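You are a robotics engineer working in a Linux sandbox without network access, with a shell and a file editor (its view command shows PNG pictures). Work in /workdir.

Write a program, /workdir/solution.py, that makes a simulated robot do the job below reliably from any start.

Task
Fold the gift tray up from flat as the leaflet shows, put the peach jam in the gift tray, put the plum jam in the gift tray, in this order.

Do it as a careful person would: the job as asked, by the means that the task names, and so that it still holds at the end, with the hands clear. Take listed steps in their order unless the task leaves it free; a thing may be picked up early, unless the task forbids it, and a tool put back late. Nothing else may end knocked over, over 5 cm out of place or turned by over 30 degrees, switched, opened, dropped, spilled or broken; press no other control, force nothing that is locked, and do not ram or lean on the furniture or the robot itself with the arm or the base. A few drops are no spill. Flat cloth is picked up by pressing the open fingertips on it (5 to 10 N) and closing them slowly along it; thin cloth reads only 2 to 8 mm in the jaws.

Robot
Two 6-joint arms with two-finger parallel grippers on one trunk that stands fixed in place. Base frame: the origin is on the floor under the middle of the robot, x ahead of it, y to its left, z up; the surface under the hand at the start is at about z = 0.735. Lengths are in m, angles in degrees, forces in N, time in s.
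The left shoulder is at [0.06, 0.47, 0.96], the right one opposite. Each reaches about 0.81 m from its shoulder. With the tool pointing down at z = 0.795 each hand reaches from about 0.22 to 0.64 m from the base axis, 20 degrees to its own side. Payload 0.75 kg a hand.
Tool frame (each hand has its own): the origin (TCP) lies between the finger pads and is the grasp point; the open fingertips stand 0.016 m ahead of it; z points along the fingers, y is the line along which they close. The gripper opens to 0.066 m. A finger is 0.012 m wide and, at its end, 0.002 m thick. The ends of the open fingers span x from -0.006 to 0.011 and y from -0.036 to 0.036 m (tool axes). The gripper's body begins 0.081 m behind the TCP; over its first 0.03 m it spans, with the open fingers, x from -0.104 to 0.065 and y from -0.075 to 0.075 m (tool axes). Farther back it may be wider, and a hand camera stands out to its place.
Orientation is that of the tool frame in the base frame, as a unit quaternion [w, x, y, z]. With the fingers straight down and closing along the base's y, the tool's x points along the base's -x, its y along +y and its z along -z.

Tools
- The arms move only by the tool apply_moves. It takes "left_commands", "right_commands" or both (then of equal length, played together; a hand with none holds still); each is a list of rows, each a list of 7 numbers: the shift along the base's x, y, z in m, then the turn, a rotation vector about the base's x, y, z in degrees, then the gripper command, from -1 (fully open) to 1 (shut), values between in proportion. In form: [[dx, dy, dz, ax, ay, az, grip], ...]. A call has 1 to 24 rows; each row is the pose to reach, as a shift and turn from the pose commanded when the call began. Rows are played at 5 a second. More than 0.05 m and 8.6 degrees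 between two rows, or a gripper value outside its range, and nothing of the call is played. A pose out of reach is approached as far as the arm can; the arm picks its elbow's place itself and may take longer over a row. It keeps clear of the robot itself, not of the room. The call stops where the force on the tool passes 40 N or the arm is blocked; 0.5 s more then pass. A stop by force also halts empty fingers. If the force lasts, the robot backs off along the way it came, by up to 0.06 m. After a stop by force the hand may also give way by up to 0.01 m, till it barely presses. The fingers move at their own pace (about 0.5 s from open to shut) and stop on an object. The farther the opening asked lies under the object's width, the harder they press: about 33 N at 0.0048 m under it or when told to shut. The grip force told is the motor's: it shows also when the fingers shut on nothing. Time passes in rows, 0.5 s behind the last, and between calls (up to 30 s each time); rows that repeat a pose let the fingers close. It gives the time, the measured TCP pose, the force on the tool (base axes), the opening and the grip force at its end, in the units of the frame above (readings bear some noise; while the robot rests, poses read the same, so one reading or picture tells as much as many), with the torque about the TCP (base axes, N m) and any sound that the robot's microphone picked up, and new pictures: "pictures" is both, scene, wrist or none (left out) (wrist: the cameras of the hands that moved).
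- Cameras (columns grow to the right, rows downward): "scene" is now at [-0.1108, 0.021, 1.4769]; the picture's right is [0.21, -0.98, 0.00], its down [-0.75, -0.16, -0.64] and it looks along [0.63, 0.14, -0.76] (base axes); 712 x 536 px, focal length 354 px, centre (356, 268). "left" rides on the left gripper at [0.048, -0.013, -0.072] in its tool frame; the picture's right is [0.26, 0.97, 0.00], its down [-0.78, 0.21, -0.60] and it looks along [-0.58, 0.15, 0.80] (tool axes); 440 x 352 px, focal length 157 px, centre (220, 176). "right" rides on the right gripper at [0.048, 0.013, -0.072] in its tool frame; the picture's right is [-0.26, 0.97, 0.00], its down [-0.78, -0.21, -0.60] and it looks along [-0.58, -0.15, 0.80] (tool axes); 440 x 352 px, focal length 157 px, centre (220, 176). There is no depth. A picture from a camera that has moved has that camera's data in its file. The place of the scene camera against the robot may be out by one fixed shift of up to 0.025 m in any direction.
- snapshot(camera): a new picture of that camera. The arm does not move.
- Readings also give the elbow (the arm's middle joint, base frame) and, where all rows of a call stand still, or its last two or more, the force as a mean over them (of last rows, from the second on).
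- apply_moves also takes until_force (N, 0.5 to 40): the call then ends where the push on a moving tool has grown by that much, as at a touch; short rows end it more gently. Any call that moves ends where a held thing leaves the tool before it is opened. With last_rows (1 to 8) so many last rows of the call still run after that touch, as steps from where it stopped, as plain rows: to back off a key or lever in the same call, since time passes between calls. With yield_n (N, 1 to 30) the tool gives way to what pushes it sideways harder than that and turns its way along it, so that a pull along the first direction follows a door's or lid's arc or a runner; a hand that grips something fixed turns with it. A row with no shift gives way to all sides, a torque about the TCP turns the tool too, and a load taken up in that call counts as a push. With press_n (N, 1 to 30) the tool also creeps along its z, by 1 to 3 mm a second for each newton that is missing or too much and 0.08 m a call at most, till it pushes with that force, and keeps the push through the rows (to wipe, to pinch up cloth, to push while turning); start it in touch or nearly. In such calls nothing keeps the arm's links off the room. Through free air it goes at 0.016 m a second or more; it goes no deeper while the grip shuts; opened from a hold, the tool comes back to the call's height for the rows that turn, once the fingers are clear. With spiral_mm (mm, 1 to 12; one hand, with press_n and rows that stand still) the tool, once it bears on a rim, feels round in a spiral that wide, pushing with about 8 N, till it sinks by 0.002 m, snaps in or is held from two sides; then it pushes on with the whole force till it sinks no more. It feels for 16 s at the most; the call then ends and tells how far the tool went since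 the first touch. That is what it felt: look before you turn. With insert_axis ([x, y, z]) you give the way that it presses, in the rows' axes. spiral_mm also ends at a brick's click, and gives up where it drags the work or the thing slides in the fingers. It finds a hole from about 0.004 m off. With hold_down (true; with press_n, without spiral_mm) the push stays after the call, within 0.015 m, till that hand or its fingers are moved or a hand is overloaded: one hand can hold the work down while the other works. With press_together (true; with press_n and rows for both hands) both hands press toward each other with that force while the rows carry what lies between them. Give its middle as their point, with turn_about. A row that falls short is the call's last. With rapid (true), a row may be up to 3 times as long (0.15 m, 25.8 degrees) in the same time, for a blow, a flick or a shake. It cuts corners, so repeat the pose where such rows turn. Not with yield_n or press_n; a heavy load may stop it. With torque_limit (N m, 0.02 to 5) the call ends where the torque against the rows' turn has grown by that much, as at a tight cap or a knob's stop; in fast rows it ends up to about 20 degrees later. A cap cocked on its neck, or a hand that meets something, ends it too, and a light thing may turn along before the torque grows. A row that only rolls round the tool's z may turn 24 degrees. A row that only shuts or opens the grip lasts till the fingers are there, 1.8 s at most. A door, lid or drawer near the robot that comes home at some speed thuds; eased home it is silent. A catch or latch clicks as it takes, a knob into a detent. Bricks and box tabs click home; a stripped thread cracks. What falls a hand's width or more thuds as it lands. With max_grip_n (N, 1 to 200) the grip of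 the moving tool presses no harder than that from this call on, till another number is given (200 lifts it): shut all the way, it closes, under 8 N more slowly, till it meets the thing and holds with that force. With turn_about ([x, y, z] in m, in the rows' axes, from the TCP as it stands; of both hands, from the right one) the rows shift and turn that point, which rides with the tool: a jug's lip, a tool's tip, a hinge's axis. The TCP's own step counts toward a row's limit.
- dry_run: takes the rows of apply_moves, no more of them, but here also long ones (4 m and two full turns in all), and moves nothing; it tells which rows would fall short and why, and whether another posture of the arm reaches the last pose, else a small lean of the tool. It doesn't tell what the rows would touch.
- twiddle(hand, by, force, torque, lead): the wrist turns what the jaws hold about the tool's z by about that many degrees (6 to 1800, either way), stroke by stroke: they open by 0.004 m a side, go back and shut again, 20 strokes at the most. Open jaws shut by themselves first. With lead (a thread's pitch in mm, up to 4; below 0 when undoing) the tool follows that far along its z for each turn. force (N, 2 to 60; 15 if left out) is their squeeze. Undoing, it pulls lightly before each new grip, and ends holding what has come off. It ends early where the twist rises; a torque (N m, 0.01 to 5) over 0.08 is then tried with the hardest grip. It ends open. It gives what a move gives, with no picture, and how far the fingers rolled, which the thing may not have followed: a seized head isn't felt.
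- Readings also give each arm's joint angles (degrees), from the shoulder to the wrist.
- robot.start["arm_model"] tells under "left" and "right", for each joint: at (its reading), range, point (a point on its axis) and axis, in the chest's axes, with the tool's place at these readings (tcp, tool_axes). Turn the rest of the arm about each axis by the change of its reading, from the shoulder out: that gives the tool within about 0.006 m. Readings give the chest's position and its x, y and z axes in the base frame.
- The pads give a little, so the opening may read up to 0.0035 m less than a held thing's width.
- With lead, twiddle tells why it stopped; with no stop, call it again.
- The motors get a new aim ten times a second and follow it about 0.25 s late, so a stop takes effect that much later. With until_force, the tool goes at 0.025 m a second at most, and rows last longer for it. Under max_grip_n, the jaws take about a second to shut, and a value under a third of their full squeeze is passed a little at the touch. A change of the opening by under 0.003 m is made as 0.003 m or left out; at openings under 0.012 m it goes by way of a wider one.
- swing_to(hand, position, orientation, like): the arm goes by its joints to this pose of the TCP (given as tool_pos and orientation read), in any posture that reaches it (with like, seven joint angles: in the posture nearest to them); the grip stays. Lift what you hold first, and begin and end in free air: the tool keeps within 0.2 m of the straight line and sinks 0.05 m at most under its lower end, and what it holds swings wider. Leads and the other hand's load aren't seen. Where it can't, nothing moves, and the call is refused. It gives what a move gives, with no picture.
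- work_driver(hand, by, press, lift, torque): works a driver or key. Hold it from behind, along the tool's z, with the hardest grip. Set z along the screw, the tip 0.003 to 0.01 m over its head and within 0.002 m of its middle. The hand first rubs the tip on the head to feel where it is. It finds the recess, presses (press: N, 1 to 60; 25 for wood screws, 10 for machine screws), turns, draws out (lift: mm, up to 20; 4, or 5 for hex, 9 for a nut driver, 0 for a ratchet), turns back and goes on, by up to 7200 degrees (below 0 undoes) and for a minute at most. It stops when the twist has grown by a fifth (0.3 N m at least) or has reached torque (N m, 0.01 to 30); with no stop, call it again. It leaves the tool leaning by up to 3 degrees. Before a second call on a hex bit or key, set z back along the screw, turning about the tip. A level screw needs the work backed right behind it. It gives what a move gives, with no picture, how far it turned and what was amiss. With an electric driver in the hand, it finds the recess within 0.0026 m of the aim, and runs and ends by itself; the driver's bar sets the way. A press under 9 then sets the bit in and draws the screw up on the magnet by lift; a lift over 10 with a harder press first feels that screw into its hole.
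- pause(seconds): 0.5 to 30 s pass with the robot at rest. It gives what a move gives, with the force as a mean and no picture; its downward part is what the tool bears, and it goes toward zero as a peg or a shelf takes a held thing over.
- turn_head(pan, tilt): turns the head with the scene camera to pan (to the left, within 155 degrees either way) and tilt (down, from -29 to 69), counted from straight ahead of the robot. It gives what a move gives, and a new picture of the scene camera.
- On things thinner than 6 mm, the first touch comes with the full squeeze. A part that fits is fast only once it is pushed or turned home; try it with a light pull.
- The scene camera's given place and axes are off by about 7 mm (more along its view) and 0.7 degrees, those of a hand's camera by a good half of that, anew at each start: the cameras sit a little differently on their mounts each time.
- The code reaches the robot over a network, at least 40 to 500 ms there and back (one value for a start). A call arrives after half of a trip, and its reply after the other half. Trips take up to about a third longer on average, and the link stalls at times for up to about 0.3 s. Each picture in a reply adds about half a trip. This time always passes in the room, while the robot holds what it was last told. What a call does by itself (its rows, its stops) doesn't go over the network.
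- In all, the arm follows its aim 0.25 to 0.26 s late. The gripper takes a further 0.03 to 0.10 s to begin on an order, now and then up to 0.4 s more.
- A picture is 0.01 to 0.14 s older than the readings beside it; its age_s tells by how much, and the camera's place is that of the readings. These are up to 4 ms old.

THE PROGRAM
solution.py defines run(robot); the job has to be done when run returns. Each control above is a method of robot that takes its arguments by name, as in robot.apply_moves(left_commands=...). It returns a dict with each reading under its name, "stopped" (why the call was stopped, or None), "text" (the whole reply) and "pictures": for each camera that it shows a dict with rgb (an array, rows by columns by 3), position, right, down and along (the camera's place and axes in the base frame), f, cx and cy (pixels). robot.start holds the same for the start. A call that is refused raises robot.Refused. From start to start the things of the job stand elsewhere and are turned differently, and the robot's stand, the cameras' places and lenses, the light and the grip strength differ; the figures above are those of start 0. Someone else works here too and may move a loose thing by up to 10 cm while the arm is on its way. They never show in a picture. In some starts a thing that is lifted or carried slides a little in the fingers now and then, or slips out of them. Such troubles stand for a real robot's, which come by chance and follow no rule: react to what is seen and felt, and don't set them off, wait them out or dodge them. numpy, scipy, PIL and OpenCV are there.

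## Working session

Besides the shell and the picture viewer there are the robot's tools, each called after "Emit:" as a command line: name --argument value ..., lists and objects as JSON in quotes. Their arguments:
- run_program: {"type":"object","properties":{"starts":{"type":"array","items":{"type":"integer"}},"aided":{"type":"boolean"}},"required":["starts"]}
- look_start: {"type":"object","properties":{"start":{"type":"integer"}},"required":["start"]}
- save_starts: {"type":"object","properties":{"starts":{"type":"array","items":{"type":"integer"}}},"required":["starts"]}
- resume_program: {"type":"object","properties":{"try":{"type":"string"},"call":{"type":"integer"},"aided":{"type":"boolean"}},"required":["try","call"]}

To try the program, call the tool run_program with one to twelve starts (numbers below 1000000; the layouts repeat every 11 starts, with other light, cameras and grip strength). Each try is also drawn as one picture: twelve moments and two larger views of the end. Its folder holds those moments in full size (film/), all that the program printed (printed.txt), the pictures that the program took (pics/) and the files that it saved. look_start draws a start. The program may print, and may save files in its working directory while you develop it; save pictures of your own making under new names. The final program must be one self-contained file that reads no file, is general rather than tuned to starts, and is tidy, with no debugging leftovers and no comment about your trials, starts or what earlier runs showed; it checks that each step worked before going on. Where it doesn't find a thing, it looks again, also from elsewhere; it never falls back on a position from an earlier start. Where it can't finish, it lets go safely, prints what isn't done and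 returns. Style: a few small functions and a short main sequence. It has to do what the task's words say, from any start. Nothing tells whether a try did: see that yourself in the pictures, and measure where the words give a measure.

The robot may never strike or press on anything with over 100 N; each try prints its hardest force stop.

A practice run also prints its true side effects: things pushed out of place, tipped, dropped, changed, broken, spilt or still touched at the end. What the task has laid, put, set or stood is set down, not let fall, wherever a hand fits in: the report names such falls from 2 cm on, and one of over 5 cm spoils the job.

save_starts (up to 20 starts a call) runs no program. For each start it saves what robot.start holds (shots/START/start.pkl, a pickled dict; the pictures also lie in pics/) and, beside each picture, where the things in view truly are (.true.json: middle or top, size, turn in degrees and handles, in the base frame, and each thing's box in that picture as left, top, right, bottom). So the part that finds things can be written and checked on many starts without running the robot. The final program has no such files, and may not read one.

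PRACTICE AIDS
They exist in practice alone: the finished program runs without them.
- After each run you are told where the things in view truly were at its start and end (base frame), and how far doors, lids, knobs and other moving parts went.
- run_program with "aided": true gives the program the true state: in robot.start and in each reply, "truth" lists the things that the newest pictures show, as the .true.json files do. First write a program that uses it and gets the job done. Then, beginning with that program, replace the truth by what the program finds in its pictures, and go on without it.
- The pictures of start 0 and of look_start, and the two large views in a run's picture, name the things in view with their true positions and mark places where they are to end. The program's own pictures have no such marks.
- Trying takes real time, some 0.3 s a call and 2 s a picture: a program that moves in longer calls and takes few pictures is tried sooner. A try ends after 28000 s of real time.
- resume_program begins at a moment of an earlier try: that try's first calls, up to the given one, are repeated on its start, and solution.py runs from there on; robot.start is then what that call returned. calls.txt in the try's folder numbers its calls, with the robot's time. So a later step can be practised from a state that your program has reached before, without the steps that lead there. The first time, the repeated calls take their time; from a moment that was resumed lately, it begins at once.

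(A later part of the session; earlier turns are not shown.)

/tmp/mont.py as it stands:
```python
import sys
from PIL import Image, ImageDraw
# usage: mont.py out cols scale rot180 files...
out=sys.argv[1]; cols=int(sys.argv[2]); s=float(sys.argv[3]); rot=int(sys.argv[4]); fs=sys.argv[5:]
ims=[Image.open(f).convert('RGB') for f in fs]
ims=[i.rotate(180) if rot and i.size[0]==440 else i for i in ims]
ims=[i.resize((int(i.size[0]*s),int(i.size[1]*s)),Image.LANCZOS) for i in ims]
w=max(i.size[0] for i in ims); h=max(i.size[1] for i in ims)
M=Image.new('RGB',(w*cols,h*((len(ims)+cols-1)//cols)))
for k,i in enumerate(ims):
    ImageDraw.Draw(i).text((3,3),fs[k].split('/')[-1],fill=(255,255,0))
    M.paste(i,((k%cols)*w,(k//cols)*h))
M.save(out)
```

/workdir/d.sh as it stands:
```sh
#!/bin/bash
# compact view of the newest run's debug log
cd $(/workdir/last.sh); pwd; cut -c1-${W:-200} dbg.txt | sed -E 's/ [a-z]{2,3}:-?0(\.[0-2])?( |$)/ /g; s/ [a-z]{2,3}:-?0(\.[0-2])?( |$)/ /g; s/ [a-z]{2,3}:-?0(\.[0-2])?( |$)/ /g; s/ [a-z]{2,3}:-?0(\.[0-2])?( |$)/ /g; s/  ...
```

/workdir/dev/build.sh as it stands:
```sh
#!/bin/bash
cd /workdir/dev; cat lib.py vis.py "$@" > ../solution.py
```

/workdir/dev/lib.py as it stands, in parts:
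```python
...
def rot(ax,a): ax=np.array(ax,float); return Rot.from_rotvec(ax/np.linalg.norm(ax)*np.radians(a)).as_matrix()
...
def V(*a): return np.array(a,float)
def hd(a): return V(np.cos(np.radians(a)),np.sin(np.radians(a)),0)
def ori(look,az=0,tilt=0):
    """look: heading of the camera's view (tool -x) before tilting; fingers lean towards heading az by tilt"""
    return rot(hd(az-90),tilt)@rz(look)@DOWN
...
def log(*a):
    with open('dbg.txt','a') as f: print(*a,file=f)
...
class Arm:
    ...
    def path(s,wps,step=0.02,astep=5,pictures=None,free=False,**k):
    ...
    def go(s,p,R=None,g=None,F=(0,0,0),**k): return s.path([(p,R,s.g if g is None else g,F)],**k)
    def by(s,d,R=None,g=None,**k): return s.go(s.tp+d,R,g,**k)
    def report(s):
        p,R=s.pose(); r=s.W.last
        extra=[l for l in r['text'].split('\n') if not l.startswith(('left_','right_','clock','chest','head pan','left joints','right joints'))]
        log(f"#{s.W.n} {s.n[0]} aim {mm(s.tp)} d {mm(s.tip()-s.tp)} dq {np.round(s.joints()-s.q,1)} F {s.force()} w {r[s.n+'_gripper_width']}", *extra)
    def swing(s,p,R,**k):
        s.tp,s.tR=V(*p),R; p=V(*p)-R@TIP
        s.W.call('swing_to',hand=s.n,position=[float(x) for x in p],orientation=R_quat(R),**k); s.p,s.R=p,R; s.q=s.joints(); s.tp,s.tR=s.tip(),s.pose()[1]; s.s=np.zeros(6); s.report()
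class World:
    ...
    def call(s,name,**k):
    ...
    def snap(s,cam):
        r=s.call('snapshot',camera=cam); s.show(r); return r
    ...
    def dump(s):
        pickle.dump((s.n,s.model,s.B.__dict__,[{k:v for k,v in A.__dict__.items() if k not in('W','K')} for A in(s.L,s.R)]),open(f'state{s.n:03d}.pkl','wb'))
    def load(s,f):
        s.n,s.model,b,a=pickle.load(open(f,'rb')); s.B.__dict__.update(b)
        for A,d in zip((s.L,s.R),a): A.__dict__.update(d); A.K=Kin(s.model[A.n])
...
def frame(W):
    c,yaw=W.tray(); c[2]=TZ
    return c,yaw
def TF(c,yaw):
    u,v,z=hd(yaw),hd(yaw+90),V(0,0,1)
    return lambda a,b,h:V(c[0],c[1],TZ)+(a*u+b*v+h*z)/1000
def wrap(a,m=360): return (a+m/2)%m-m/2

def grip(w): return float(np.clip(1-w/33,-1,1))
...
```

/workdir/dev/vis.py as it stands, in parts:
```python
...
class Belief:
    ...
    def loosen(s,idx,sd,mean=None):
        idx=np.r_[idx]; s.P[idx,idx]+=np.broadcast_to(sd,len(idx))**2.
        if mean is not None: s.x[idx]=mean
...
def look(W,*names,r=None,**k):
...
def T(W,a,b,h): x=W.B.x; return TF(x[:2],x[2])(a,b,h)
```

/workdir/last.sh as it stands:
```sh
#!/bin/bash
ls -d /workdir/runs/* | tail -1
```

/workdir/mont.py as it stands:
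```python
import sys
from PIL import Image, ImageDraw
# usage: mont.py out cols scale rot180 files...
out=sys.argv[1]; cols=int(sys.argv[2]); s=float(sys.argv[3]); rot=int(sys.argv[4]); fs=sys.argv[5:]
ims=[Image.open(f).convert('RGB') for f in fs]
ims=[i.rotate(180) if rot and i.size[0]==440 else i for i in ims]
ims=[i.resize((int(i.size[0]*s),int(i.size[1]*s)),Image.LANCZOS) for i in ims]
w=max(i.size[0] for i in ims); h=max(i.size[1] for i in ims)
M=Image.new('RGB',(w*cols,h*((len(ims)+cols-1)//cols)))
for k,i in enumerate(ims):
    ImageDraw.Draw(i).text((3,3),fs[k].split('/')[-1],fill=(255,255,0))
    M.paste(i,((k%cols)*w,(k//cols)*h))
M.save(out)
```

```bash
cd /workdir; ./d.sh
```

```text
/workdir/runs/011_start0
#15 r aim [462.8 -128.6 737.1] d [-0.2 -0.7 0.] dq [0. -0. 0. -0.1 0.1 -0.1] F [14.9 11.5 6.7] w 0.0652
#16 r aim [462.8 -128.6 737.1] d [-1.1 -1. 0.2] dq [0. -0.3 0.5 -0.1 -0.2 -0.1] F [9.8 8.1 6.1] w 0.0624
 TRUTH [0.391, -0.155, 0.736] -69.0 0 
#18 r aim [453.9 -132. 757.3] d [-6.8 -3.4 -7.2] dq [0.1 0.2 0.6 2. -0.6 -1.2] F [5.3 3.9 -2.8] w 0.0304
 TRUTH [0.395, -0.155, 0.736] -70.0 0 low:0.4 
#20 r aim [453.9 -132. 757.3] d [-2.5 -2. 2.9] dq [0. -0.8 0.9 -0.7 -0.1 1.1] F [2.6 1.6 6.] w 0.0648
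 TRUTH [0.389, -0.157, 0.736] -70.0 0 row:0.3 
#22 r aim [453.9 -132. 817.3] d [-1.6 0.1 -0.1] dq [0.1 -0.2 0.5 -1.8 -0.3 1.7] F [0. -1.4 -6.7] w 0.0656
 TRUTH [0.386, -0.16, 0.736] -70.0 0 row:0.3 
 TRUTH [0.386, -0.16, 0.736] -70.0 0 row:0.3 
25 42.6 s snapshot
```

```bash
cd /workdir; mkdir -p /tmp/v; python3 - <<'E'
import pickle
for run in ('010','011'):
    L=pickle.load(open(f'runs/{run}_start0/log.pkl','rb'))
    for r in L: print(run,r['n'],r['last']['clock'],r['last']['right_gripper_width'],r['last']['right_gripper_force'],r['last']['right_wrist_torque'])
E
python3 mont.py /tmp/v/a.png 3 1.2 0 runs/010_start0/p01[68]_right.png runs/010_start0/p02[24]_right.png runs/011_start0/p01[79]_right.png; cat runs/011_start0/calls.txt | tail -12
```

```text
010 16 19.3 0.0652 0.1 [-0.28, 0.53, 0.02]
010 18 21.6 0.0608 6.6 [-0.35, 0.3, 0.01]
010 20 23.0 0.0604 4.7 [-0.29, 0.51, -0.02]
010 22 24.4 0.06 3.5 [-0.35, 0.63, -0.04]
010 24 26.3 0.0548 0.0 [-0.3, 0.4, -0.07]
010 26 28.2 0.0548 0.0 [-0.35, 0.29, -0.24]
010 28 31.1 0.0528 0.1 [-0.15, 0.46, 0.01]
010 30 32.4 0.0632 0.0 [-0.05, 0.11, 0.3]
010 32 33.8 0.0656 0.1 [-0.15, -0.2, -0.17]
010 34 44.6 0.0656 0.1 [-0.06, -0.15, -0.08]
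011 17 24.9 0.0624 8.4 [-0.36, 0.4, 0.05]
011 19 28.5 0.0304 0.1 [0.15, 0.23, 0.09]
011 21 30.2 0.0648 0.1 [-0.01, 0.34, 0.09]
011 23 31.7 0.0656 0.0 [0.2, 0.05, 0.22]
011 25 42.5 0.0656 0.1 [0.1, 0.0, 0.12]
14 18.3 s snapshot
15 19.3 s apply_moves
16 24.9 s apply_moves
17 25.0 s snapshot
18 28.5 s apply_moves
19 28.6 s snapshot
20 30.2 s apply_moves
21 30.3 s snapshot
22 31.7 s apply_moves
23 31.8 s snapshot
24 42.5 s pause
25 42.6 s snapshot
```

View /tmp/v/a.png

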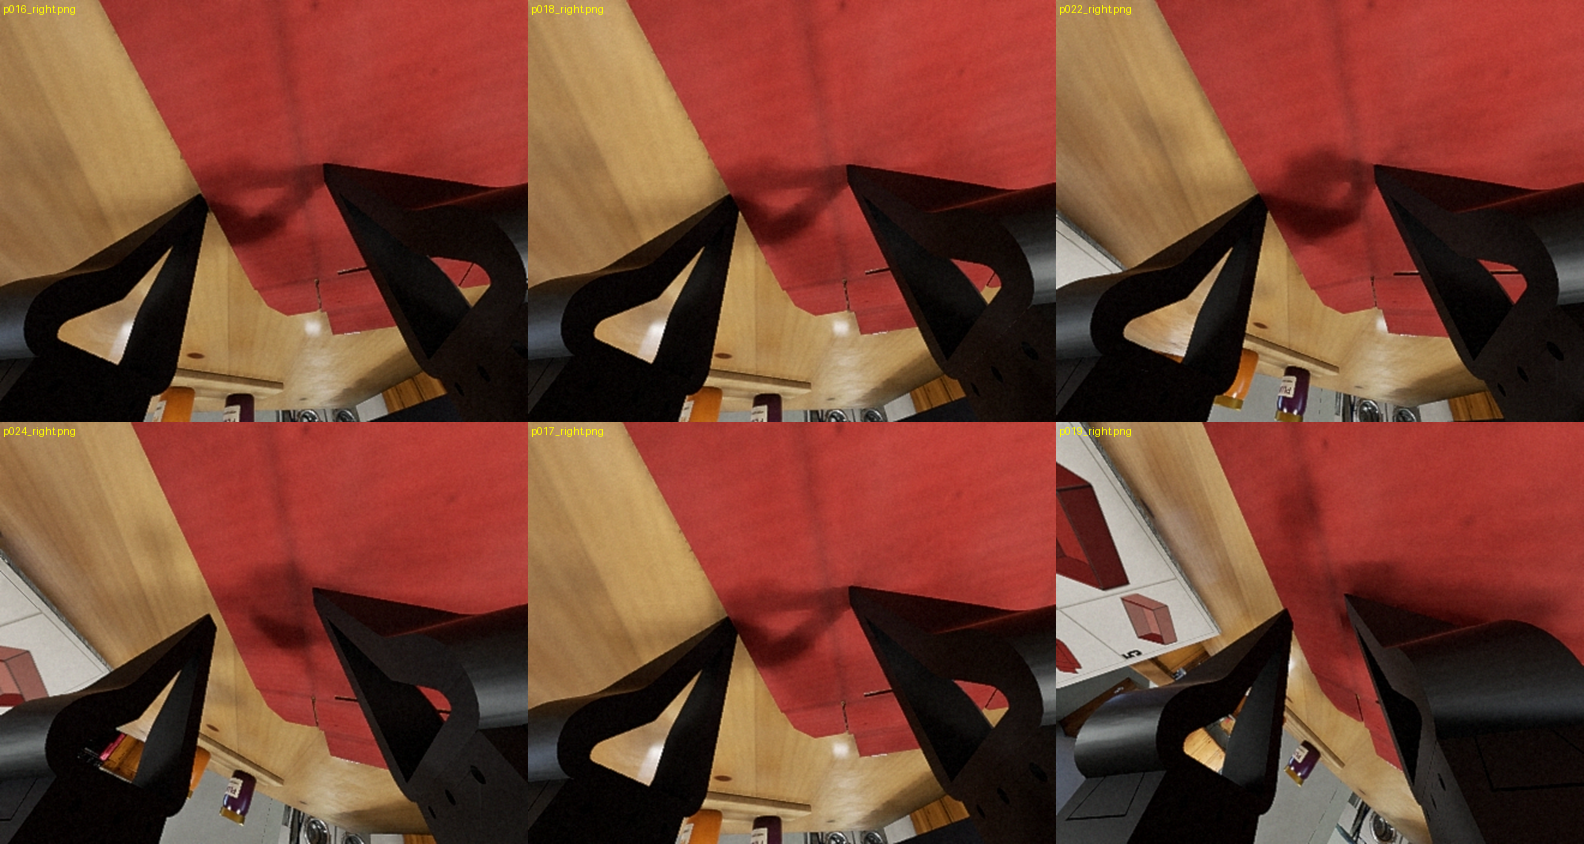

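```bash
cd /workdir/dev; cat > e9.py <<'E'
def finger(W,u,v,h,look_dir,az,tilt,w=66):
    """hand pose with the outer finger's inner corner at (u,v,h); az: outward heading"""
    o=ori(W.B.x[2]+look_dir,az,tilt); e=rot(hd(az-90),tilt)@hd(az)
    return T(W,u,v,h)-e*w/2000,o,grip(w)
def run(robot):
    W=World(robot); L,R=W.L,W.R; B=W.B
    W.load('/workdir/runs/008_start0/state014.pkl')
    yaw=B.x[2]
    R.by(V(0,0,.05),g=-1)
    R.go(*finger(W,50,118,30,180,yaw+90,-8),free=True)
    oL=ori(-60,-60,28)
    L.swing(T(W,-65,-10,90),oL)
    L.go(T(W,-65,-10,25),oL,g=-1,free=True); look(W,'left','right')
    L.go(T(W,-65,-10,3),oL,g=1,free=True)
    L.go(T(W,-65,-10,3),oL,F=(0,0,-20))
    R.go(*finger(W,50,116,0,180,yaw+90,-8),F=(0,0,-4)); look(W,'right')
    W.dump()
    e=hd(yaw+90)
    R.go(*finger(W,50,110,0,180,yaw+90,-8),F=-8*e+V(0,0,-2),step=0.002); W.snap('right')
    for th in (5,15,25,35,45):
        c,s=np.cos(np.radians(th)),np.sin(np.radians(th))
        R.go(*finger(W,50,56.5+53.5*c,53.5*s,180,yaw+90,-8),F=-8*(e*c+V(0,0,s*0.5)),step=0.003); W.snap('right')
    R.by(e*0.03); W.snap('right')
    W.call('pause',seconds=10); W.snap('right')
E
./build.sh e9.py
```

```text
(no output)
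```

Emit:
resume_program --try "008_start0" --call 14 --aided true

```text
start 0: the program ran to its end; ended at 51 s after 26 calls; force stops 0; side effects: gift tray is still touched; picture: runs/012_start0/film.png
truly, at the start (base frame, m): gift tray middle [0.42, -0.012, 0.736], turned -66.0 degrees; peach jam middle [0.559, 0.241, 0.782], turned 71.0 degrees; gift tray inside top [0.423, -0.01, 0.738], turned -66.0 degrees; plum jam middle [0.461, 0.292, 0.782], turned 51.0 degrees; gift tray front wall middle [0.344, -0.047, 0.736], turned to -0.0 degrees (shut 90.0, open 0.0); gift tray right front ear middle [0.393, -0.15, 0.736], turned to -0.0 degrees (shut 90.0, open 0.0); gift tray left front ear middle [0.298, 0.058, 0.736], turned to -0.0 degrees (shut 90.0, open 0.0); gift tray right outer wall middle [0.469, -0.121, 0.736], turned to 0.0 degrees (shut 90.0, open 0.0); gift tray left outer wall middle [0.37, 0.097, 0.736], turned to 0.0 degrees (shut 90.0, open 0.0); gift tray right wall top middle [0.482, -0.148, 0.736], turned to -0.0 degrees (shut 90.0, open 0.0); gift tray back wall middle [0.495, 0.022, 0.736], turned to -0.0 degrees (shut 90.0, open 0.0); gift tray left wall top middle [0.358, 0.124, 0.736], turned to -0.0 degrees (shut 90.0, open 0.0); gift tray right inner wall middle [0.494, -0.175, 0.736], turned to -0.0 degrees (shut 90.0, open 0.0); gift tray right back ear middle [0.542, -0.083, 0.736], turned to -0.0 degrees (shut 90.0, open 0.0); gift tray left back ear middle [0.447, 0.126, 0.736], turned to 0.0 degrees (shut 90.0, open 0.0); gift tray left inner wall middle [0.345, 0.151, 0.736], turned to -0.0 degrees (shut 90.0, open 0.0)
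truly, at the end (base frame, m): gift tray middle [0.386, -0.161, 0.736], turned -72.0 degrees; peach jam middle [0.559, 0.241, 0.782], turned 71.0 degrees; gift tray inside top [0.39, -0.159, 0.738], turned -72.0 degrees; plum jam middle [0.461, 0.292, 0.782], turned 51.0 degrees; gift tray left outer wall middle [0.349, -0.046, 0.737], turned to 0.1 degrees (shut 90.0, open 0.0); gift tray back wall middle [0.465, -0.135, 0.737], turned to 0.1 degrees (shut 90.0, open 0.0); gift tray left wall top middle [0.34, -0.018, 0.737], turned to -0.1 degrees (shut 90.0, open 0.0); gift tray left front ear middle [0.273, -0.076, 0.737], turned to 0.0 degrees (shut 90.0, open 0.0); gift tray right back ear middle [0.499, -0.245, 0.737], turned to 0.0 degrees (shut 90.0, open 0.0); gift tray front wall middle [0.307, -0.186, 0.737], turned to 0.2 degrees (shut 90.0, open 0.0); gift tray left back ear middle [0.428, -0.026, 0.737], turned to 0.0 degrees (shut 90.0, open 0.0); gift tray left inner wall middle [0.331, 0.01, 0.737], turned to -0.0 degrees (shut 90.0, open 0.0); gift tray right outer wall middle [0.423, -0.275, 0.737], turned to 0.0 degrees (shut 90.0, open 0.0); gift tray right wall top middle [0.432, -0.303, 0.737], turned to 0.0 degrees (shut 90.0, open 0.0); gift tray right inner wall middle [0.441, -0.331, 0.737], turned to 0.0 degrees (shut 90.0, open 0.0); gift tray right front ear middle [0.343, -0.295, 0.737], turned to 0.1 degrees (shut 90.0, open 0.0)
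truly, parts that move: gift tray front wall turns from 90 (shut) to 0 (open) degrees: -0 at the start, -0 to 0.2 on the way, 0.2 at the end; gift tray right front ear turns from 90 (shut) to 0 (open) degrees: -0 at the start, -0 to 0.1 on the way, 0.1 at the end; gift tray left front ear turns from 90 (shut) to 0 (open) degrees: -0 at the start, -0 to -0 on the way, 0 at the end; gift tray right outer wall turns from 90 (shut) to 0 (open) degrees: 0 at the start, 0 to 0.2 on the way, 0 at the end; gift tray left outer wall turns from 90 (shut) to 0 (open) degrees: 0 at the start, 0 to 0.1 on the way, 0.1 at the end; gift tray right wall top turns from 90 (shut) to 0 (open) degrees: -0 at the start, -0 to 0.1 on the way, 0 at the end; gift tray back wall turns from 90 (shut) to 0 (open) degrees: -0 at the start, -0 to 4.1 on the way, 0.1 at the end; gift tray left wall top turns from 90 (shut) to 0 (open) degrees: -0 at the start, -0.1 to -0 on the way, -0.1 at the end
```

```bash
cd /workdir; ./d.sh
```

```text
/workdir/runs/012_start0
#15 r aim [464.4 -128.1 786.9] d [-1. 0.8 -1.6] dq [0.2 0.4 -0.5 -0.1 0.4 -0.] F [0. 0.1 -6.4] w 0.0656
#16 r aim [486.1 -173.2 769.6] d [-0.7 0.2 0.] dq [0. 0. 0. 0. 0.1 -0.1] F [-16.5 -11. 2.3] w 0.0656
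#17 l aim [354.1 -92.4 815.2] d [0. 0. 0.] dq [0. 0. 0. 0. 0. 0.] F [-7.5 13.4 2.5] w 0.066
#18 l aim [356.1 -99.7 760.] d [-0.3 0.7 -0.1] dq [0. -0. 0. -0. 0.2 0.1] F [-6.4 11.4 3.6] w 0.066
 mount left [3.2 -2.2 -7.1] [0.2142 0.0108 -0.296] 1.0
 LOOK ('left', 'right') 294 408 [389. -159.4] -69.5 [0.2 -0.7 0.3 2. -1.3 1.1] [-0.7 -0.2 -0.3 -0.1 1.8 2.7]
 TRUTH [0.389, -0.157, 0.736] -69.0 0 
 tip in tray left [-62.5 -16.2 33.1]
 tip in tray right [50.1 87.7 36.5]
#21 l aim [356.8 -102. 738.] d [0.3 -1.8 3.6] dq [-0. -0.3 0. 0.5 -0.2 -0.5] F [-8. 14.1 7.6] w 0.0
#22 l aim [356.8 -102. 738.] d [1.3 -2. 3.5] dq [-0. -0.2 -0.1 -0.1 -0.2 -0.1] F [-4. 8. 18.6] w 0.0
#23 r aim [484.6 -177.2 739.6] d [0.9 -0. 3.1] dq [-0. -0.2 -0.2 -0.1 0.4 0.] F [4.4 3.9 14.4] w 0.0644
 LOOK ('right',) 132 178 [388.6 -159.6] -69.6 [-0.6 -0.2 -0.3 0.1 2. 2.7]
 TRUTH [0.39, -0.158, 0.736] -69.0 0 
 tip in tray right [49. 83.2 7.2]
#25 r aim [478.6 -179.7 739.6] d [-1. 0. 2.6] dq [0. -0.4 0.3 0.1 0.2 0.] F [18.5 11.8 -1.] w 0.066
 TRUTH [0.39, -0.158, 0.736] -69.0 0 
#27 r aim [478.4 -179.8 744.3] d [-3. -2.9 -1.5] dq [-0.1 0. 0.4 0.1 0.4 -0.1] F [10.1 6.3 -5.6] w 0.066
 TRUTH [0.388, -0.159, 0.736] -70.0 0 
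#29 r aim [476.9 -180.3 753.4] d [-2.7 -4.4 -6.7] dq [-0.2 0.8 0. -0. 0.4 0.1] F [18.3 10.1 -8.] w 0.066
 TRUTH [0.387, -0.16, 0.736] -71.0 0 bw:4.1 
#31 r aim [473.9 -181.5 762.2] d [-6.9 -3. -7.5] dq [0.1 0.8 0.2 0.1 0.9 0.3] F [14.4 9.7 -6.9] w 0.0656
 TRUTH [0.386, -0.161, 0.736] -72.0 0 
#33 r aim [469.6 -183.1 770.3] d [-7. -3.1 -7.9] dq [0.1 0.8 0.3 0.1 0.8 0.2] F [15. 9. -6.3] w 0.0656
 TRUTH [0.386, -0.161, 0.736] -72.0 0 
#35 r aim [463.9 -185.2 777.4] d [-5.8 -2.3 -7.8] dq [0.1 0.8 0.3 0.1 0.5 0.] F [14.8 10.5 -4.8] w 0.0656
 TRUTH [0.386, -0.161, 0.736] -72.0 0 
#37 r aim [492. -174.5 777.4] d [-0.2 -1.9 -0.5] dq [-0.1 -0.2 0.6 -0. -0.3 -0.] F [-16.2 -11.2 1.9] w 0.0656
 TRUTH [0.386, -0.161, 0.736] -72.0 0 
 TRUTH [0.386, -0.161, 0.736] -72.0 0 
40 50.5 s snapshot
```

```bash
cd /workdir/dev; python3 - <<'E'
s=open('lib.py').read()
s=s.replace("""w {r[s.n+'_gripper_width']}", *extra)""","""w {r[s.n+'_gripper_width']} g {r[s.n+'_gripper_force']} t {r['clock']}", *extra)""")
open('lib.py','w').write(s)
E
cat > e9.py <<'E'
def finger(W,u,v,h,look_dir,az,tilt,w=66):
    """hand pose with the outer finger's inner corner at (u,v,h); az: outward heading"""
    o=ori(W.B.x[2]+look_dir,az,tilt); e=rot(hd(az-90),tilt)@hd(az)
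    return T(W,u,v,h)-e*w/2000,o,grip(w)
def run(robot):
    W=World(robot); L,R=W.L,W.R; B=W.B
    W.load('/workdir/runs/008_start0/state014.pkl')
    yaw=B.x[2]
    R.by(V(0,0,.05),g=-1)
    R.go(*finger(W,0,118,30,180,yaw+90,-8),free=True)
    oL=ori(-60,-60,30)
    L.swing(T(W,-45,-40,90),oL)
    L.go(T(W,-45,-40,25),oL,g=-1,free=True); look(W,'left','right')
    L.go(T(W,-45,-40,6),oL,g=1,free=True)
    L.go(T(W,-45,-40,6),oL,F=(0,0,-25))
    R.go(*finger(W,0,114,3,180,yaw+90,-8),F=(0,0,-3)); look(W,'right')
    W.dump()
    e=hd(yaw+90)
    p,o,g=finger(W,0,114,3,180,yaw+90,-8)
    R.go(p,o,g=1,F=(0,0,-2),max_grip_n=3); W.snap('right')
    for th in (5,15,25,35,45):
        c,s=np.cos(np.radians(th)),np.sin(np.radians(th))
        R.go(finger(W,0,60.5+53.5*c,3+53.5*s,180,yaw+90,-8)[0],g=1,F=-4*e,step=0.003); W.snap('right')
    R.by(e*0.03,g=-1); W.snap('right')
    W.call('pause',seconds=10); W.snap('right')
E
./build.sh e9.py
```

```text
(no output)
```

Emit:
resume_program --try "008_start0" --call 14 --aided true

```text
start 0: the program ran to its end; ended at 51 s after 26 calls; force stops 0; side effects: gift tray is still touched; picture: runs/013_start0/film.png
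truly, at the start (base frame, m): gift tray middle [0.42, -0.012, 0.736], turned -66.0 degrees; peach jam middle [0.559, 0.241, 0.782], turned 71.0 degrees; gift tray inside top [0.423, -0.01, 0.738], turned -66.0 degrees; plum jam middle [0.461, 0.292, 0.782], turned 51.0 degrees; gift tray front wall middle [0.344, -0.047, 0.736], turned to -0.0 degrees (shut 90.0, open 0.0); gift tray right front ear middle [0.393, -0.15, 0.736], turned to -0.0 degrees (shut 90.0, open 0.0); gift tray left front ear middle [0.298, 0.058, 0.736], turned to -0.0 degrees (shut 90.0, open 0.0); gift tray right outer wall middle [0.469, -0.121, 0.736], turned to 0.0 degrees (shut 90.0, open 0.0); gift tray left outer wall middle [0.37, 0.097, 0.736], turned to 0.0 degrees (shut 90.0, open 0.0); gift tray right wall top middle [0.482, -0.148, 0.736], turned to -0.0 degrees (shut 90.0, open 0.0); gift tray back wall middle [0.495, 0.022, 0.736], turned to -0.0 degrees (shut 90.0, open 0.0); gift tray left wall top middle [0.358, 0.124, 0.736], turned to -0.0 degrees (shut 90.0, open 0.0); gift tray right inner wall middle [0.494, -0.175, 0.736], turned to -0.0 degrees (shut 90.0, open 0.0); gift tray right back ear middle [0.542, -0.083, 0.736], turned to -0.0 degrees (shut 90.0, open 0.0); gift tray left back ear middle [0.447, 0.126, 0.736], turned to 0.0 degrees (shut 90.0, open 0.0); gift tray left inner wall middle [0.345, 0.151, 0.736], turned to -0.0 degrees (shut 90.0, open 0.0)
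truly, at the end (base frame, m): gift tray middle [0.386, -0.159, 0.736], turned -71.0 degrees; peach jam middle [0.559, 0.241, 0.782], turned 71.0 degrees; gift tray inside top [0.39, -0.158, 0.738], turned -71.0 degrees; plum jam middle [0.461, 0.292, 0.782], turned 51.0 degrees; gift tray back wall middle [0.465, -0.132, 0.737], turned to -0.0 degrees (shut 90.0, open 0.0); gift tray front wall middle [0.308, -0.186, 0.737], turned to 1.3 degrees (shut 90.0, open 0.0); gift tray left front ear middle [0.272, -0.077, 0.737], turned to 0.1 degrees (shut 90.0, open 0.0); gift tray left outer wall middle [0.347, -0.046, 0.737], turned to 0.9 degrees (shut 90.0, open 0.0); gift tray left wall top middle [0.338, -0.017, 0.737], turned to -0.1 degrees (shut 90.0, open 0.0); gift tray left back ear middle [0.427, -0.024, 0.737], turned to 0.0 degrees (shut 90.0, open 0.0); gift tray left inner wall middle [0.328, 0.01, 0.738], turned to -0.1 degrees (shut 90.0, open 0.0); gift tray right back ear middle [0.501, -0.241, 0.737], turned to -0.0 degrees (shut 90.0, open 0.0); gift tray right outer wall middle [0.425, -0.273, 0.737], turned to 0.9 degrees (shut 90.0, open 0.0); gift tray right front ear middle [0.346, -0.294, 0.737], turned to 0.4 degrees (shut 90.0, open 0.0); gift tray right wall top middle [0.435, -0.301, 0.737], turned to 0.0 degrees (shut 90.0, open 0.0); gift tray right inner wall middle [0.444, -0.329, 0.738], turned to -0.0 degrees (shut 90.0, open 0.0)
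truly, parts that move: gift tray front wall turns from 90 (shut) to 0 (open) degrees: -0 at the start, -0 to 1.3 on the way, 1.3 at the end; gift tray right front ear turns from 90 (shut) to 0 (open) degrees: -0 at the start, -0 to 0.4 on the way, 0.4 at the end; gift tray left front ear turns from 90 (shut) to 0 (open) degrees: -0 at the start, -0 to 0.1 on the way, 0.1 at the end; gift tray right outer wall turns from 90 (shut) to 0 (open) degrees: 0 at the start, 0 to 0.9 on the way, 0.9 at the end; gift tray left outer wall turns from 90 (shut) to 0 (open) degrees: 0 at the start, 0 to 1 on the way, 0.9 at the end; gift tray right wall top turns from 90 (shut) to 0 (open) degrees: -0 at the start, -0 to 0.1 on the way, 0 at the end; gift tray back wall turns from 90 (shut) to 0 (open) degrees: -0 at the start, -0 to 9.9 on the way, -0 at the end; gift tray left wall top turns from 90 (shut) to 0 (open) degrees: -0 at the start, -0.1 to -0 on the way, -0.1 at the end
```

```bash
cd /workdir; ./d.sh
```

```text
/workdir/runs/013_start0
#15 r aim [464.4 -128.1 786.9] d [-1. 0.8 -1.6] dq [0.2 0.4 -0.5 -0.1 0.4 -0.] F [0. 0.1 -6.4] w 0.0656 g 0.0 t 19.7
#16 r aim [468.3 -126.5 769.6] d [0.1 0.3 -0.1] dq [0. 0.1 -0.2 -0. 0.1 -0.] F [-16.8 -12.9 2.3] w 0.0656 g 0.0 t 20.8
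#17 l aim [334. -121.6 814.6] d [0. 0. 0.] dq [0. 0. 0. 0. 0. 0.] F [-7.1 14.9 2.5] w 0.066 g 0.2 t 22.7
#18 l aim [335.1 -129.1 760.] d [0.3 0.1 0.1] dq [-0.1 -0. 0. 0.2 -0.1 -0.2] F [-5. 11.4 4.5] w 0.066 g 0.1 t 24.0
 mount left [3.2 -2.2 -7.1] [0.2115 0.0115 -0.2741] 1.0
 LOOK ('left', 'right') 234 373 [388.4 -157.6] -69.1 [0.4 -0.5 -0.1 1.3 -1. 2.1] [-0.6 -0.2 -0.3 -0.1 1.8 2.5]
 TRUTH [0.389, -0.157, 0.736] -69.0 0 
 tip in tray left [-39.5 -46.8 33.6]
 tip in tray right [1.8 88.5 36.6]
#21 l aim [335. -129.8 741.] d [0.7 -0.6 0.4] dq [-0.1 0. -0. 0.1 -0.2 0.] F [-8.1 17. 6.2] w 0.0 g 24.7 t 26.4
#22 l aim [335. -129.8 741.] d [1.4 -0.1 0.3] dq [-0.1 0. -0.1 -0. -0.1 -0.2] F [1.1 -3.3 19.8] w 0.0 g 24.0 t 28.0
#23 r aim [464.4 -128.7 742.6] d [-0.2 -0.9 0.2] dq [-0.1 -0.2 0.4 0. -0.2 -0.1] F [-1.3 -3. 10.3] w 0.0652 g 0.1 t 29.0
 LOOK ('right',) 100 156 [388.2 -157.9] -69.2 [-0.6 -0.2 -0.2 -0. 1.9 2.5]
 TRUTH [0.389, -0.157, 0.736] -69.0 0 
 tip in tray right [0.5 80.3 7.6]
#25 r aim [464.2 -129. 742.6] d [0.2 0.9 -0.9] dq [0.2 -0. 0.2 -0.2 -0.5 0.2] F [0.1 0.7 -0.6] w 0.0532 g 2.5 t 31.0
 TRUTH [0.389, -0.158, 0.736] -70.0 0 bw:0.4 rfe:0.3 row:0.3 
#27 r aim [464. -129. 747.3] d [-0.6 -1.4 -3.3] dq [-0.1 0.3 0. -0.1 -0. 0.2] F [14.5 10.6 -7.5] w 0.0536 g 3.1 t 32.3
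 TRUTH [0.387, -0.158, 0.736] -70.0 0 bw:2.5 rfe:0.4 row:0.6 
#29 r aim [462.5 -129.6 756.4] d [0.2 -1.6 -4.9] dq [-0.1 0.6 -0.2 -0.1 -0.1 0.1] F [21.9 14.6 -9.1] w 0.0536 g 3.2 t 33.9
 TRUTH [0.387, -0.159, 0.737] -71.0 0 bw:9.9 fw:0.3 rfe:0.4 row:0.6 
#31 r aim [459.5 -130.7 765.2] d [-3.3 -1.4 -4.9] dq [0.1 0.5 0.2 0. 0.2 0.2] F [15.3 12.7 -6.7] w 0.05 g 0.1 t 35.7
 TRUTH [0.386, -0.159, 0.736] -71.0 0 fw:1.3 low:1 rfe:0.4 row:0.9 
#33 r aim [455.2 -132.4 773.3] d [-4.4 -0.6 -5.2] dq [0.2 0.6 0.1 0.2 0.4 -0.] F [15.8 13.8 -5.3] w 0.0248 g 0.1 t 37.3
 TRUTH [0.386, -0.159, 0.736] -71.0 0 fw:1.3 low:1 rfe:0.4 row:0.9 
#35 r aim [449.6 -134.5 780.4] d [-3.8 0.1 -4.9] dq [0.2 0.7 -0.3 0.2 0.6 0.2] F [14.6 13.5 -4.7] w 0.0 g 25.5 t 39.0
 TRUTH [0.386, -0.159, 0.736] -71.0 0 fw:1.3 low:1 rfe:0.4 row:0.9 
#37 r aim [477.6 -123.9 780.4] d [-0.5 -2.2 -0.9] dq [-0.2 -0.3 0.7 0.1 -0.3 0.] F [-16.2 -13. 2.4] w 0.0656 g 0.1 t 40.2
 TRUTH [0.386, -0.159, 0.736] -71.0 0 fw:1.3 low:1 rfe:0.4 row:0.9 
 TRUTH [0.386, -0.159, 0.736] -71.0 0 fw:1.3 low:0.9 rfe:0.4 row:0.9 
40 51.2 s snapshot
```

```bash
cd /workdir/dev; ls ../runs/013_start0/*.pkl; cat > e9.py <<'E'
def finger(W,u,v,h,look_dir,az,tilt,w=66):
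    """hand pose with the outer finger's inner corner at (u,v,h); az: outward heading"""
    o=ori(W.B.x[2]+look_dir,az,tilt); e=rot(hd(az-90),tilt)@hd(az)
    return T(W,u,v,h)-e*w/2000,o,grip(w)
def run(robot):
    W=World(robot); L,R=W.L,W.R; B=W.B
    W.load('/workdir/runs/013_start0/state024.pkl')
    yaw=B.x[2]; e=hd(yaw+90)
    R.by(V(0,0,.01))
    L.go(T(W,-45,-40,15)); L.go(T(W,-20,-20,15)); L.go(T(W,-20,-20,6),F=(0,0,-28))
    p,o,g=finger(W,0,114,3,180,yaw+90,-8)
    R.go(p,o,F=(0,0,-4))
    R.go(p,o,g=1,F=(0,0,-4),max_grip_n=6); W.snap('right')
    for th in (5,8,11,14,17,20,24,28,32,36,40):
        c,s=np.cos(np.radians(th)),np.sin(np.radians(th))
        R.go(finger(W,0,60.5+53.5*c,3+53.5*s,180,yaw+90,-8)[0],g=1,F=-4*e,step=0.003); W.snap('right')
    R.by(e*0.03,g=-1); W.snap('right')
E
./build.sh e9.py
```

```text
../runs/013_start0/log.pkl
../runs/013_start0/state024.pkl
```

Emit:
resume_program --try "013_start0" --call 24 --aided true

```text
start 0: the program ran to its end; ended at 56 s after 31 calls; force stops 0; side effects: gift tray is still touched; picture: runs/014_start0/film.png
truly, at the start (base frame, m): gift tray middle [0.42, -0.012, 0.736], turned -66.0 degrees; peach jam middle [0.559, 0.241, 0.782], turned 71.0 degrees; gift tray inside top [0.423, -0.01, 0.738], turned -66.0 degrees; plum jam middle [0.461, 0.292, 0.782], turned 51.0 degrees; gift tray front wall middle [0.344, -0.047, 0.736], turned to -0.0 degrees (shut 90.0, open 0.0); gift tray right front ear middle [0.393, -0.15, 0.736], turned to -0.0 degrees (shut 90.0, open 0.0); gift tray left front ear middle [0.298, 0.058, 0.736], turned to -0.0 degrees (shut 90.0, open 0.0); gift tray right outer wall middle [0.469, -0.121, 0.736], turned to 0.0 degrees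 (shut 90.0, open 0.0); gift tray left outer wall middle [0.37, 0.097, 0.736], turned to 0.0 degrees (shut 90.0, open 0.0); gift tray right wall top middle [0.482, -0.148, 0.736], turned to -0.0 degrees (shut 90.0, open 0.0); gift tray back wall middle [0.495, 0.022, 0.736], turned to -0.0 degrees (shut 90.0, open 0.0); gift tray left wall top middle [0.358, 0.124, 0.736], turned to -0.0 degrees (shut 90.0, open 0.0); gift tray right inner wall middle [0.494, -0.175, 0.736], turned to -0.0 degrees (shut 90.0, open 0.0); gift tray right back ear middle [0.542, -0.083, 0.736], turned to -0.0 degrees (shut 90.0, open 0.0); gift tray left back ear middle [0.447, 0.126, 0.736], turned to 0.0 degrees (shut 90.0, open 0.0); gift tray left inner wall middle [0.345, 0.151, 0.736], turned to -0.0 degrees (shut 90.0, open 0.0)
truly, at the end (base frame, m): gift tray middle [0.383, -0.159, 0.736], turned -72.0 degrees; peach jam middle [0.559, 0.241, 0.782], turned 71.0 degrees; gift tray inside top [0.387, -0.157, 0.738], turned -72.0 degrees; plum jam middle [0.461, 0.292, 0.782], turned 51.0 degrees; gift tray back wall middle [0.46, -0.133, 0.747], turned to 23.0 degrees (shut 90.0, open 0.0); gift tray front wall middle [0.304, -0.184, 0.737], turned to 0.3 degrees (shut 90.0, open 0.0); gift tray left outer wall middle [0.346, -0.044, 0.737], turned to 0.5 degrees (shut 90.0, open 0.0); gift tray left front ear middle [0.27, -0.075, 0.737], turned to 0.0 degrees (shut 90.0, open 0.0); gift tray left back ear middle [0.423, -0.025, 0.746], turned to -0.0 degrees (shut 90.0, open 0.0); gift tray left wall top middle [0.337, -0.016, 0.737], turned to -0.1 degrees (shut 90.0, open 0.0); gift tray right back ear middle [0.495, -0.243, 0.746], turned to 0.0 degrees (shut 90.0,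 open 0.0); gift tray right outer wall middle [0.42, -0.273, 0.737], turned to 0.5 degrees (shut 90.0, open 0.0); gift tray left inner wall middle [0.328, 0.012, 0.737], turned to -0.0 degrees (shut 90.0, open 0.0); gift tray right front ear middle [0.341, -0.293, 0.737], turned to 0.4 degrees (shut 90.0, open 0.0); gift tray right wall top middle [0.43, -0.301, 0.737], turned to -0.0 degrees (shut 90.0, open 0.0); gift tray right inner wall middle [0.439, -0.329, 0.737], turned to 0.0 degrees (shut 90.0, open 0.0)
truly, parts that move: gift tray front wall turns from 90 (shut) to 0 (open) degrees: -0 at the start, -0 to 0.3 on the way, 0.3 at the end; gift tray right front ear turns from 90 (shut) to 0 (open) degrees: -0 at the start, -0 to 0.5 on the way, 0.4 at the end; gift tray left front ear turns from 90 (shut) to 0 (open) degrees: -0 at the start, -0 to -0 on the way, 0 at the end; gift tray right outer wall turns from 90 (shut) to 0 (open) degrees: 0 at the start, 0 to 0.5 on the way, 0.5 at the end; gift tray left outer wall turns from 90 (shut) to 0 (open) degrees: 0 at the start, 0 to 0.6 on the way, 0.5 at the end; gift tray right wall top turns from 90 (shut) to 0 (open) degrees: -0 at the start, -0 to 0.1 on the way, -0 at the end; gift tray back wall turns from 90 (shut) to 0 (open) degrees: -0 at the start, -0 to 52.9 on the way, 23 at the end; gift tray left wall top turns from 90 (shut) to 0 (open) degrees: -0 at the start, -0.1 to -0 on the way, -0.1 at the end
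```

```bash
cd /workdir; ./d.sh
```

```text
/workdir/runs/014_start0
#25 r aim [463.7 -128.9 752.4] d [-4.2 -1.8 -7.] dq [0.1 0.7 0.2 0.1 0.2 0.1] F [-0.5 -0.7 -7.7] w 0.066 g 1.2 t 30.0
#26 l aim [334.8 -130. 750.] d [0.1 1.5 2.2] dq [-0.1 -0.4 0.4 0.1 0.2 -0.4] F [6.5 -13.6 -6.5] w 0.0 g 24.4 t 31.6
#27 l aim [362.4 -146.3 750.] d [-1.4 0.8 -2.6] dq [0.1 -0. 0.5 0. -0.3 0.2] F [-11.4 20.8 3.9] w 0.0 g 24.2 t 32.8
#28 l aim [362.4 -146.3 741.] d [-0.8 3.2 0.3] dq [-0.1 -0.4 0.3 0.5 0.8 -0.3] F [0.3 -2.5 29.2] w 0.0 g 24.6 t 34.4
#29 r aim [464.2 -128.9 742.6] d [-1.7 1.5 -0.2] dq [0.2 0.1 -0.1 0. 0.1 0.4] F [1.7 0.8 10.5] w 0.0648 g 0.1 t 35.4
#30 r aim [464.2 -128.9 742.6] d [3.1 1.9 -2.1] dq [0. 0.3 -0.3 -0.2 -0.8 0.1] F [-3.3 -4.8 4.4] w 0.0448 g 3.4 t 41.0
 TRUTH [0.387, -0.155, 0.736] -70.0 0 bw:1.2 low:0.4 
#32 r aim [464. -129. 747.3] d [3.6 -0.2 -0.8] dq [-0.2 0. 0. -0.1 -0.8 0.] F [23.4 15.3 -7.6] w 0.0404 g 5.4 t 42.2
 TRUTH [0.385, -0.157, 0.736] -71.0 0 bw:7.5 fw:0.3 low:0.6 rfe:0.4 row:0.5 
#34 r aim [463.7 -129.1 750.] d [3.7 -0.4 -1.6] dq [-0.3 0.2 -0.2 -0. -0.6 -0.] F [23.2 16. -8.7] w 0.0404 g 5.1 t 43.3
 TRUTH [0.385, -0.157, 0.736] -71.0 0 bw:9.6 fw:0.3 low:0.6 rfe:0.4 row:0.5 
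#36 r aim [463.3 -129.3 752.8] d [3.8 -0.8 -2.] dq [-0.3 0.3 -0.3 -0.1 -0.5 -0.] F [23.6 16.4 -8.] w 0.0408 g 5.3 t 44.3
 TRUTH [0.385, -0.157, 0.736] -71.0 0 bw:12.2 fw:0.3 low:0.6 rfe:0.4 row:0.5 
#38 r aim [462.7 -129.5 755.5] d [3.6 -1.2 -2.2] dq [-0.3 0.3 -0.3 -0.1 -0.4 0.1] F [23.6 14.2 -8.8] w 0.0404 g 4.2 t 45.3
 TRUTH [0.384, -0.158, 0.736] -71.0 0 bw:15.2 fw:0.3 low:0.6 rfe:0.4 row:0.5 
#40 r aim [462. -129.8 758.2] d [3.2 -2.4 -3.] dq [-0.4 0.3 -0. -0. -0.5 -0.] F [22.7 15.3 -8.4] w 0.0404 g 5.0 t 46.4
 TRUTH [0.384, -0.158, 0.736] -72.0 0 bw:17.2 fw:0.3 low:0.5 rfe:0.5 row:0.5 
#42 r aim [461.2 -130.1 760.9] d [3.2 -2.6 -3.4] dq [-0.4 0.3 0.1 -0. -0.6 -0.] F [22.7 15.2 -8.8] w 0.0404 g 4.9 t 47.4
 TRUTH [0.384, -0.158, 0.736] -72.0 0 bw:19.9 fw:0.3 low:0.5 rfe:0.5 row:0.5 
#44 r aim [459.9 -130.6 764.4] d [3.2 -3.1 -3.1] dq [-0.5 0.3 0. -0.1 -0.4 -0.1] F [21.9 14.5 -8.] w 0.0404 g 3.5 t 48.6
 TRUTH [0.383, -0.158, 0.736] -72.0 0 bw:24.1 fw:0.3 low:0.5 rfe:0.5 row:0.5 
#46 r aim [458.4 -131.2 767.7] d [3.4 -2.8 -3.1] dq [-0.5 0.5 -0.4 -0. -0.1 0.] F [21.7 13.8 -7.7] w 0.04 g 3.3 t 49.8
 TRUTH [0.383, -0.158, 0.736] -72.0 0 bw:27.9 fw:0.3 low:0.5 rfe:0.5 row:0.5 
#48 r aim [456.6 -131.8 770.9] d [2.7 -2.9 0.1] dq [-0.4 0. -0.1 -0.1 0. 0.1] F [18.1 10.7 -5.1] w 0.0372 g 3.8 t 51.6
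 TRUTH [0.383, -0.158, 0.736] -72.0 0 bw:36.3 fw:0.3 low:0.5 rfe:0.5 row:0.5 
#50 r aim [454.7 -132.6 774.] d [4.2 -2. 0.9] dq [-0.5 0.1 -0.3 -0. -0. 0.1] F [19.5 11.8 -4.2] w 0.0292 g 3.6 t 52.8
 TRUTH [0.383, -0.158, 0.736] -72.0 0 bw:43.1 fw:0.3 low:0.5 rfe:0.4 row:0.5 
#52 r aim [452.5 -133.4 777.] d [5.4 -1.5 3.1] dq [-0.5 0. -0.7 -0.1 0.2 0.4] F [22.8 13.9 -2.] w 0.02 g 4.2 t 54.0
 TRUTH [0.383, -0.159, 0.736] -72.0 0 bw:52.9 fw:0.3 low:0.5 rfe:0.4 row:0.5 
#54 r aim [480.6 -122.7 777.] d [0. -0.4 -1.4] dq [-0. 0.1 0.2 0. -0.2 0.2] F [-18.2 -15.2 1.5] w 0.0656 g 0.0 t 55.7
 TRUTH [0.383, -0.159, 0.736] -72.0 0 bw:23 fw:0.3 low:0.5 rfe:0.4 row:0.5 
55 55.8 s snapshot
```

```bash
cd /workdir/dev; cat > prim.py <<'E'
NAMES=['back wall','front wall','right back ear','right front ear','left back ear','left front ear','right outer wall','right wall top','right inner wall','left outer wall','left wall top','left inner wall']
FLIP=[1,0,5,4,3,2,9,10,11,6,7,8]
def true_state(W):
    c,yaw=frame(W); a=np.array([W.truth.get('gift tray '+n,{}).get('now',0) for n in NAMES])
    if abs(wrap(yaw-W.B.x[2]))>90: a=a[FLIP]; yaw+=180
    return np.r_[c[:2],W.B.x[2]+wrap(yaw-W.B.x[2]),a]
def peek(W,*cams):
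    """dev: pictures, truth as prior, then the fit"""
    rs=[W.call('snapshot',camera=c) for c in cams]; r=dict(pictures={c:q['pictures'][c] for c,q in zip(cams,rs)})
    W.B.x[:15]=true_state(W); W.B.loosen(slice(0,15),np.r_[.002,.002,1,[1]*12])
    return look(W,*cams,r=r)
def side(W,az):
    """mm coordinates (outward, along, up) of the tray's side that faces az degrees from its long axis"""
    return TF(W.B.x[:2],W.B.x[2]+az),W.B.x[2]+az
def finger(p,look,az,tilt,w=66,which=1):
    o=ori(look,az,tilt); e=rot(hd(az-90),tilt)@hd(az)
    return p-which*e*w/2000,o
def cs(a): return np.cos(np.radians(a)),np.sin(np.radians(a))
def lift(W,az,look,hinge,L,s=0,top=55,G=6):
    R=W.R; P,az=side(W,az); e=hd(az); look=az+look
    f=lambda r,h:finger(P(r,s,h),look,az,-8)
    R.go(*f(hinge+L+5,20),g=-1,free=True)
    R.go(*f(hinge+L+5,2),F=(0,0,-5))
    R.go(*f(hinge+L+5,2),g=1,F=(0,0,-4),max_grip_n=G)
    wp=[(*f(hinge+5+L*cs(t)[0],2+L*cs(t)[1]),1,-4*e) for t in np.linspace(3,top,22)]
    R.path(wp,step=0.01); W.snap('right')
    R.path([(R.tp+V(0,0,.01)+e*.005,None,-1),(R.tp+V(0,0,.035)+e*.02,None,-1)],max_grip_n=200)
def push(W,az,look,hinge,L,s,t0,t1,w=30):
    R=W.R; P,az=side(W,az); e=hd(az); look=az+look; g=grip(w)
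    f=lambda r,h:(*finger(P(r,s,h),look,az,-8,w),g)
    c,n=cs(t0); r0=hinge+L*c+10; h0=max(L*n-16,6)
    R.path([f(r0,75),f(r0,h0)],free=True)
    wp=[]
    for t in np.arange(t0,t1+.1,(t1-t0)/16):
        c,n=cs(t)
        if t<82: wp.append(f(hinge+L*c+1.5*n-2,np.clip(L*n-14,h0,36)))
        else: wp.append(f(hinge+(34.5*c+1.5)/n,36))
    R.path(wp); W.snap('right')
    R.path([f(hinge+12,36),f(hinge+12,75)])
E
cat > e10.py <<'E'
def run(robot):
    W=World(robot); L,R=W.L,W.R; B=W.B
    W.load('/workdir/runs/013_start0/state024.pkl')
    R.by(V(0,0,.02))
    L.go(T(W,-45,-40,15)); L.go(T(W,-30,0,15)); L.go(T(W,-30,0,6),F=(0,0,-25))
    lift(W,90,90,56.5,53.5,0); peek(W,'right','scene'); W.dump()
    push(W,90,90,56.5,53.5,-60,B.x[3],120); peek(W,'right','scene'); W.dump()
    R.go(T(W,60,-80,80)); R.go(T(W,0,-85,60)); peek(W,'right')
    lift(W,-90,-90,56.5,53.5,0); peek(W,'right','scene'); W.dump()
    push(W,-90,-90,56.5,53.5,60,B.x[4],120); peek(W,'right','scene'); W.dump()
E
./build.sh prim.py e10.py
```

```text
(no output)
```

Emit:
resume_program --try "013_start0" --call 24 --aided true

```text
start 0: the program ran to its end; ended at 76 s after 35 calls; force stops 3, the hardest at 49 N; side effects: gift tray is still touched; picture: runs/015_start0/film.png
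truly, at the start (base frame, m): gift tray middle [0.42, -0.012, 0.736], turned -66.0 degrees; peach jam middle [0.559, 0.241, 0.782], turned 71.0 degrees; gift tray inside top [0.423, -0.01, 0.738], turned -66.0 degrees; plum jam middle [0.461, 0.292, 0.782], turned 51.0 degrees; gift tray front wall middle [0.344, -0.047, 0.736], turned to -0.0 degrees (shut 90.0, open 0.0); gift tray right front ear middle [0.393, -0.15, 0.736], turned to -0.0 degrees (shut 90.0, open 0.0); gift tray left front ear middle [0.298, 0.058, 0.736], turned to -0.0 degrees (shut 90.0, open 0.0); gift tray right outer wall middle [0.469, -0.121, 0.736], turned to 0.0 degrees (shut 90.0, open 0.0); gift tray left outer wall middle [0.37, 0.097, 0.736], turned to 0.0 degrees (shut 90.0, open 0.0); gift tray right wall top middle [0.482, -0.148, 0.736], turned to -0.0 degrees (shut 90.0, open 0.0); gift tray back wall middle [0.495, 0.022, 0.736], turned to -0.0 degrees (shut 90.0, open 0.0); gift tray left wall top middle [0.358, 0.124, 0.736], turned to -0.0 degrees (shut 90.0, open 0.0); gift tray right inner wall middle [0.494, -0.175, 0.736], turned to -0.0 degrees (shut 90.0, open 0.0); gift tray right back ear middle [0.542, -0.083, 0.736], turned to -0.0 degrees (shut 90.0, open 0.0); gift tray left back ear middle [0.447, 0.126, 0.736], turned to 0.0 degrees (shut 90.0, open 0.0); gift tray left inner wall middle [0.345, 0.151, 0.736], turned to -0.0 degrees (shut 90.0, open 0.0)
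truly, at the end (base frame, m): gift tray middle [0.386, -0.156, 0.736], turned -70.0 degrees; peach jam middle [0.559, 0.241, 0.782], turned 71.0 degrees; plum jam middle [0.461, 0.292, 0.782], turned 51.0 degrees; gift tray left outer wall middle [0.346, -0.043, 0.737], turned to 0.4 degrees (shut 90.0, open 0.0); gift tray back wall middle [0.464, -0.127, 0.737], turned to 1.3 degrees (shut 90.0, open 0.0); gift tray front wall middle [0.308, -0.184, 0.737], turned to 0.2 degrees (shut 90.0, open 0.0); gift tray left back ear middle [0.424, -0.02, 0.737], turned to 0.4 degrees (shut 90.0, open 0.0); gift tray left wall top middle [0.336, -0.015, 0.737], turned to -0.1 degrees (shut 90.0, open 0.0); gift tray right front ear middle [0.348, -0.291, 0.737], turned to 0.3 degrees (shut 90.0, open 0.0); gift tray left front ear middle [0.271, -0.075, 0.737], turned to 0.0 degrees (shut 90.0, open 0.0); gift tray right outer wall middle [0.427, -0.268, 0.737], turned to 0.0 degrees (shut 90.0, open 0.0); gift tray left inner wall middle [0.326, 0.013, 0.737], turned to -0.0 degrees (shut 90.0, open 0.0); gift tray right wall top middle [0.437, -0.297, 0.737], turned to 0.0 degrees (shut 90.0, open 0.0); gift tray right inner wall middle [0.447, -0.324, 0.737], turned to 0.0 degrees (shut 90.0, open 0.0); gift tray right back ear middle [0.502, -0.236, 0.737], turned to 0.0 degrees (shut 90.0, open 0.0); small jam board middle [0.51, 0.267, 0.741], turned 63.0 degrees
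truly, parts that move: gift tray front wall turns from 90 (shut) to 0 (open) degrees: -0 at the start, -0 to 0.2 on the way, 0.2 at the end; gift tray right front ear turns from 90 (shut) to 0 (open) degrees: -0 at the start, -0 to 0.3 on the way, 0.3 at the end; gift tray left front ear turns from 90 (shut) to 0 (open) degrees: -0 at the start, -0 to -0 on the way, 0 at the end; gift tray right outer wall turns from 90 (shut) to 0 (open) degrees: 0 at the start, 0 to 0.2 on the way, 0 at the end; gift tray left outer wall turns from 90 (shut) to 0 (open) degrees: 0 at the start, 0 to 0.5 on the way, 0.4 at the end; gift tray right wall top turns from 90 (shut) to 0 (open) degrees: -0 at the start, -0 to 0.1 on the way, 0 at the end; gift tray back wall turns from 90 (shut) to 0 (open) degrees: -0 at the start, -0 to 1.3 on the way, 1.3 at the end; gift tray left wall top turns from 90 (shut) to 0 (open) degrees: -0 at the start, -0.1 to -0 on the way, -0.1 at the end
```

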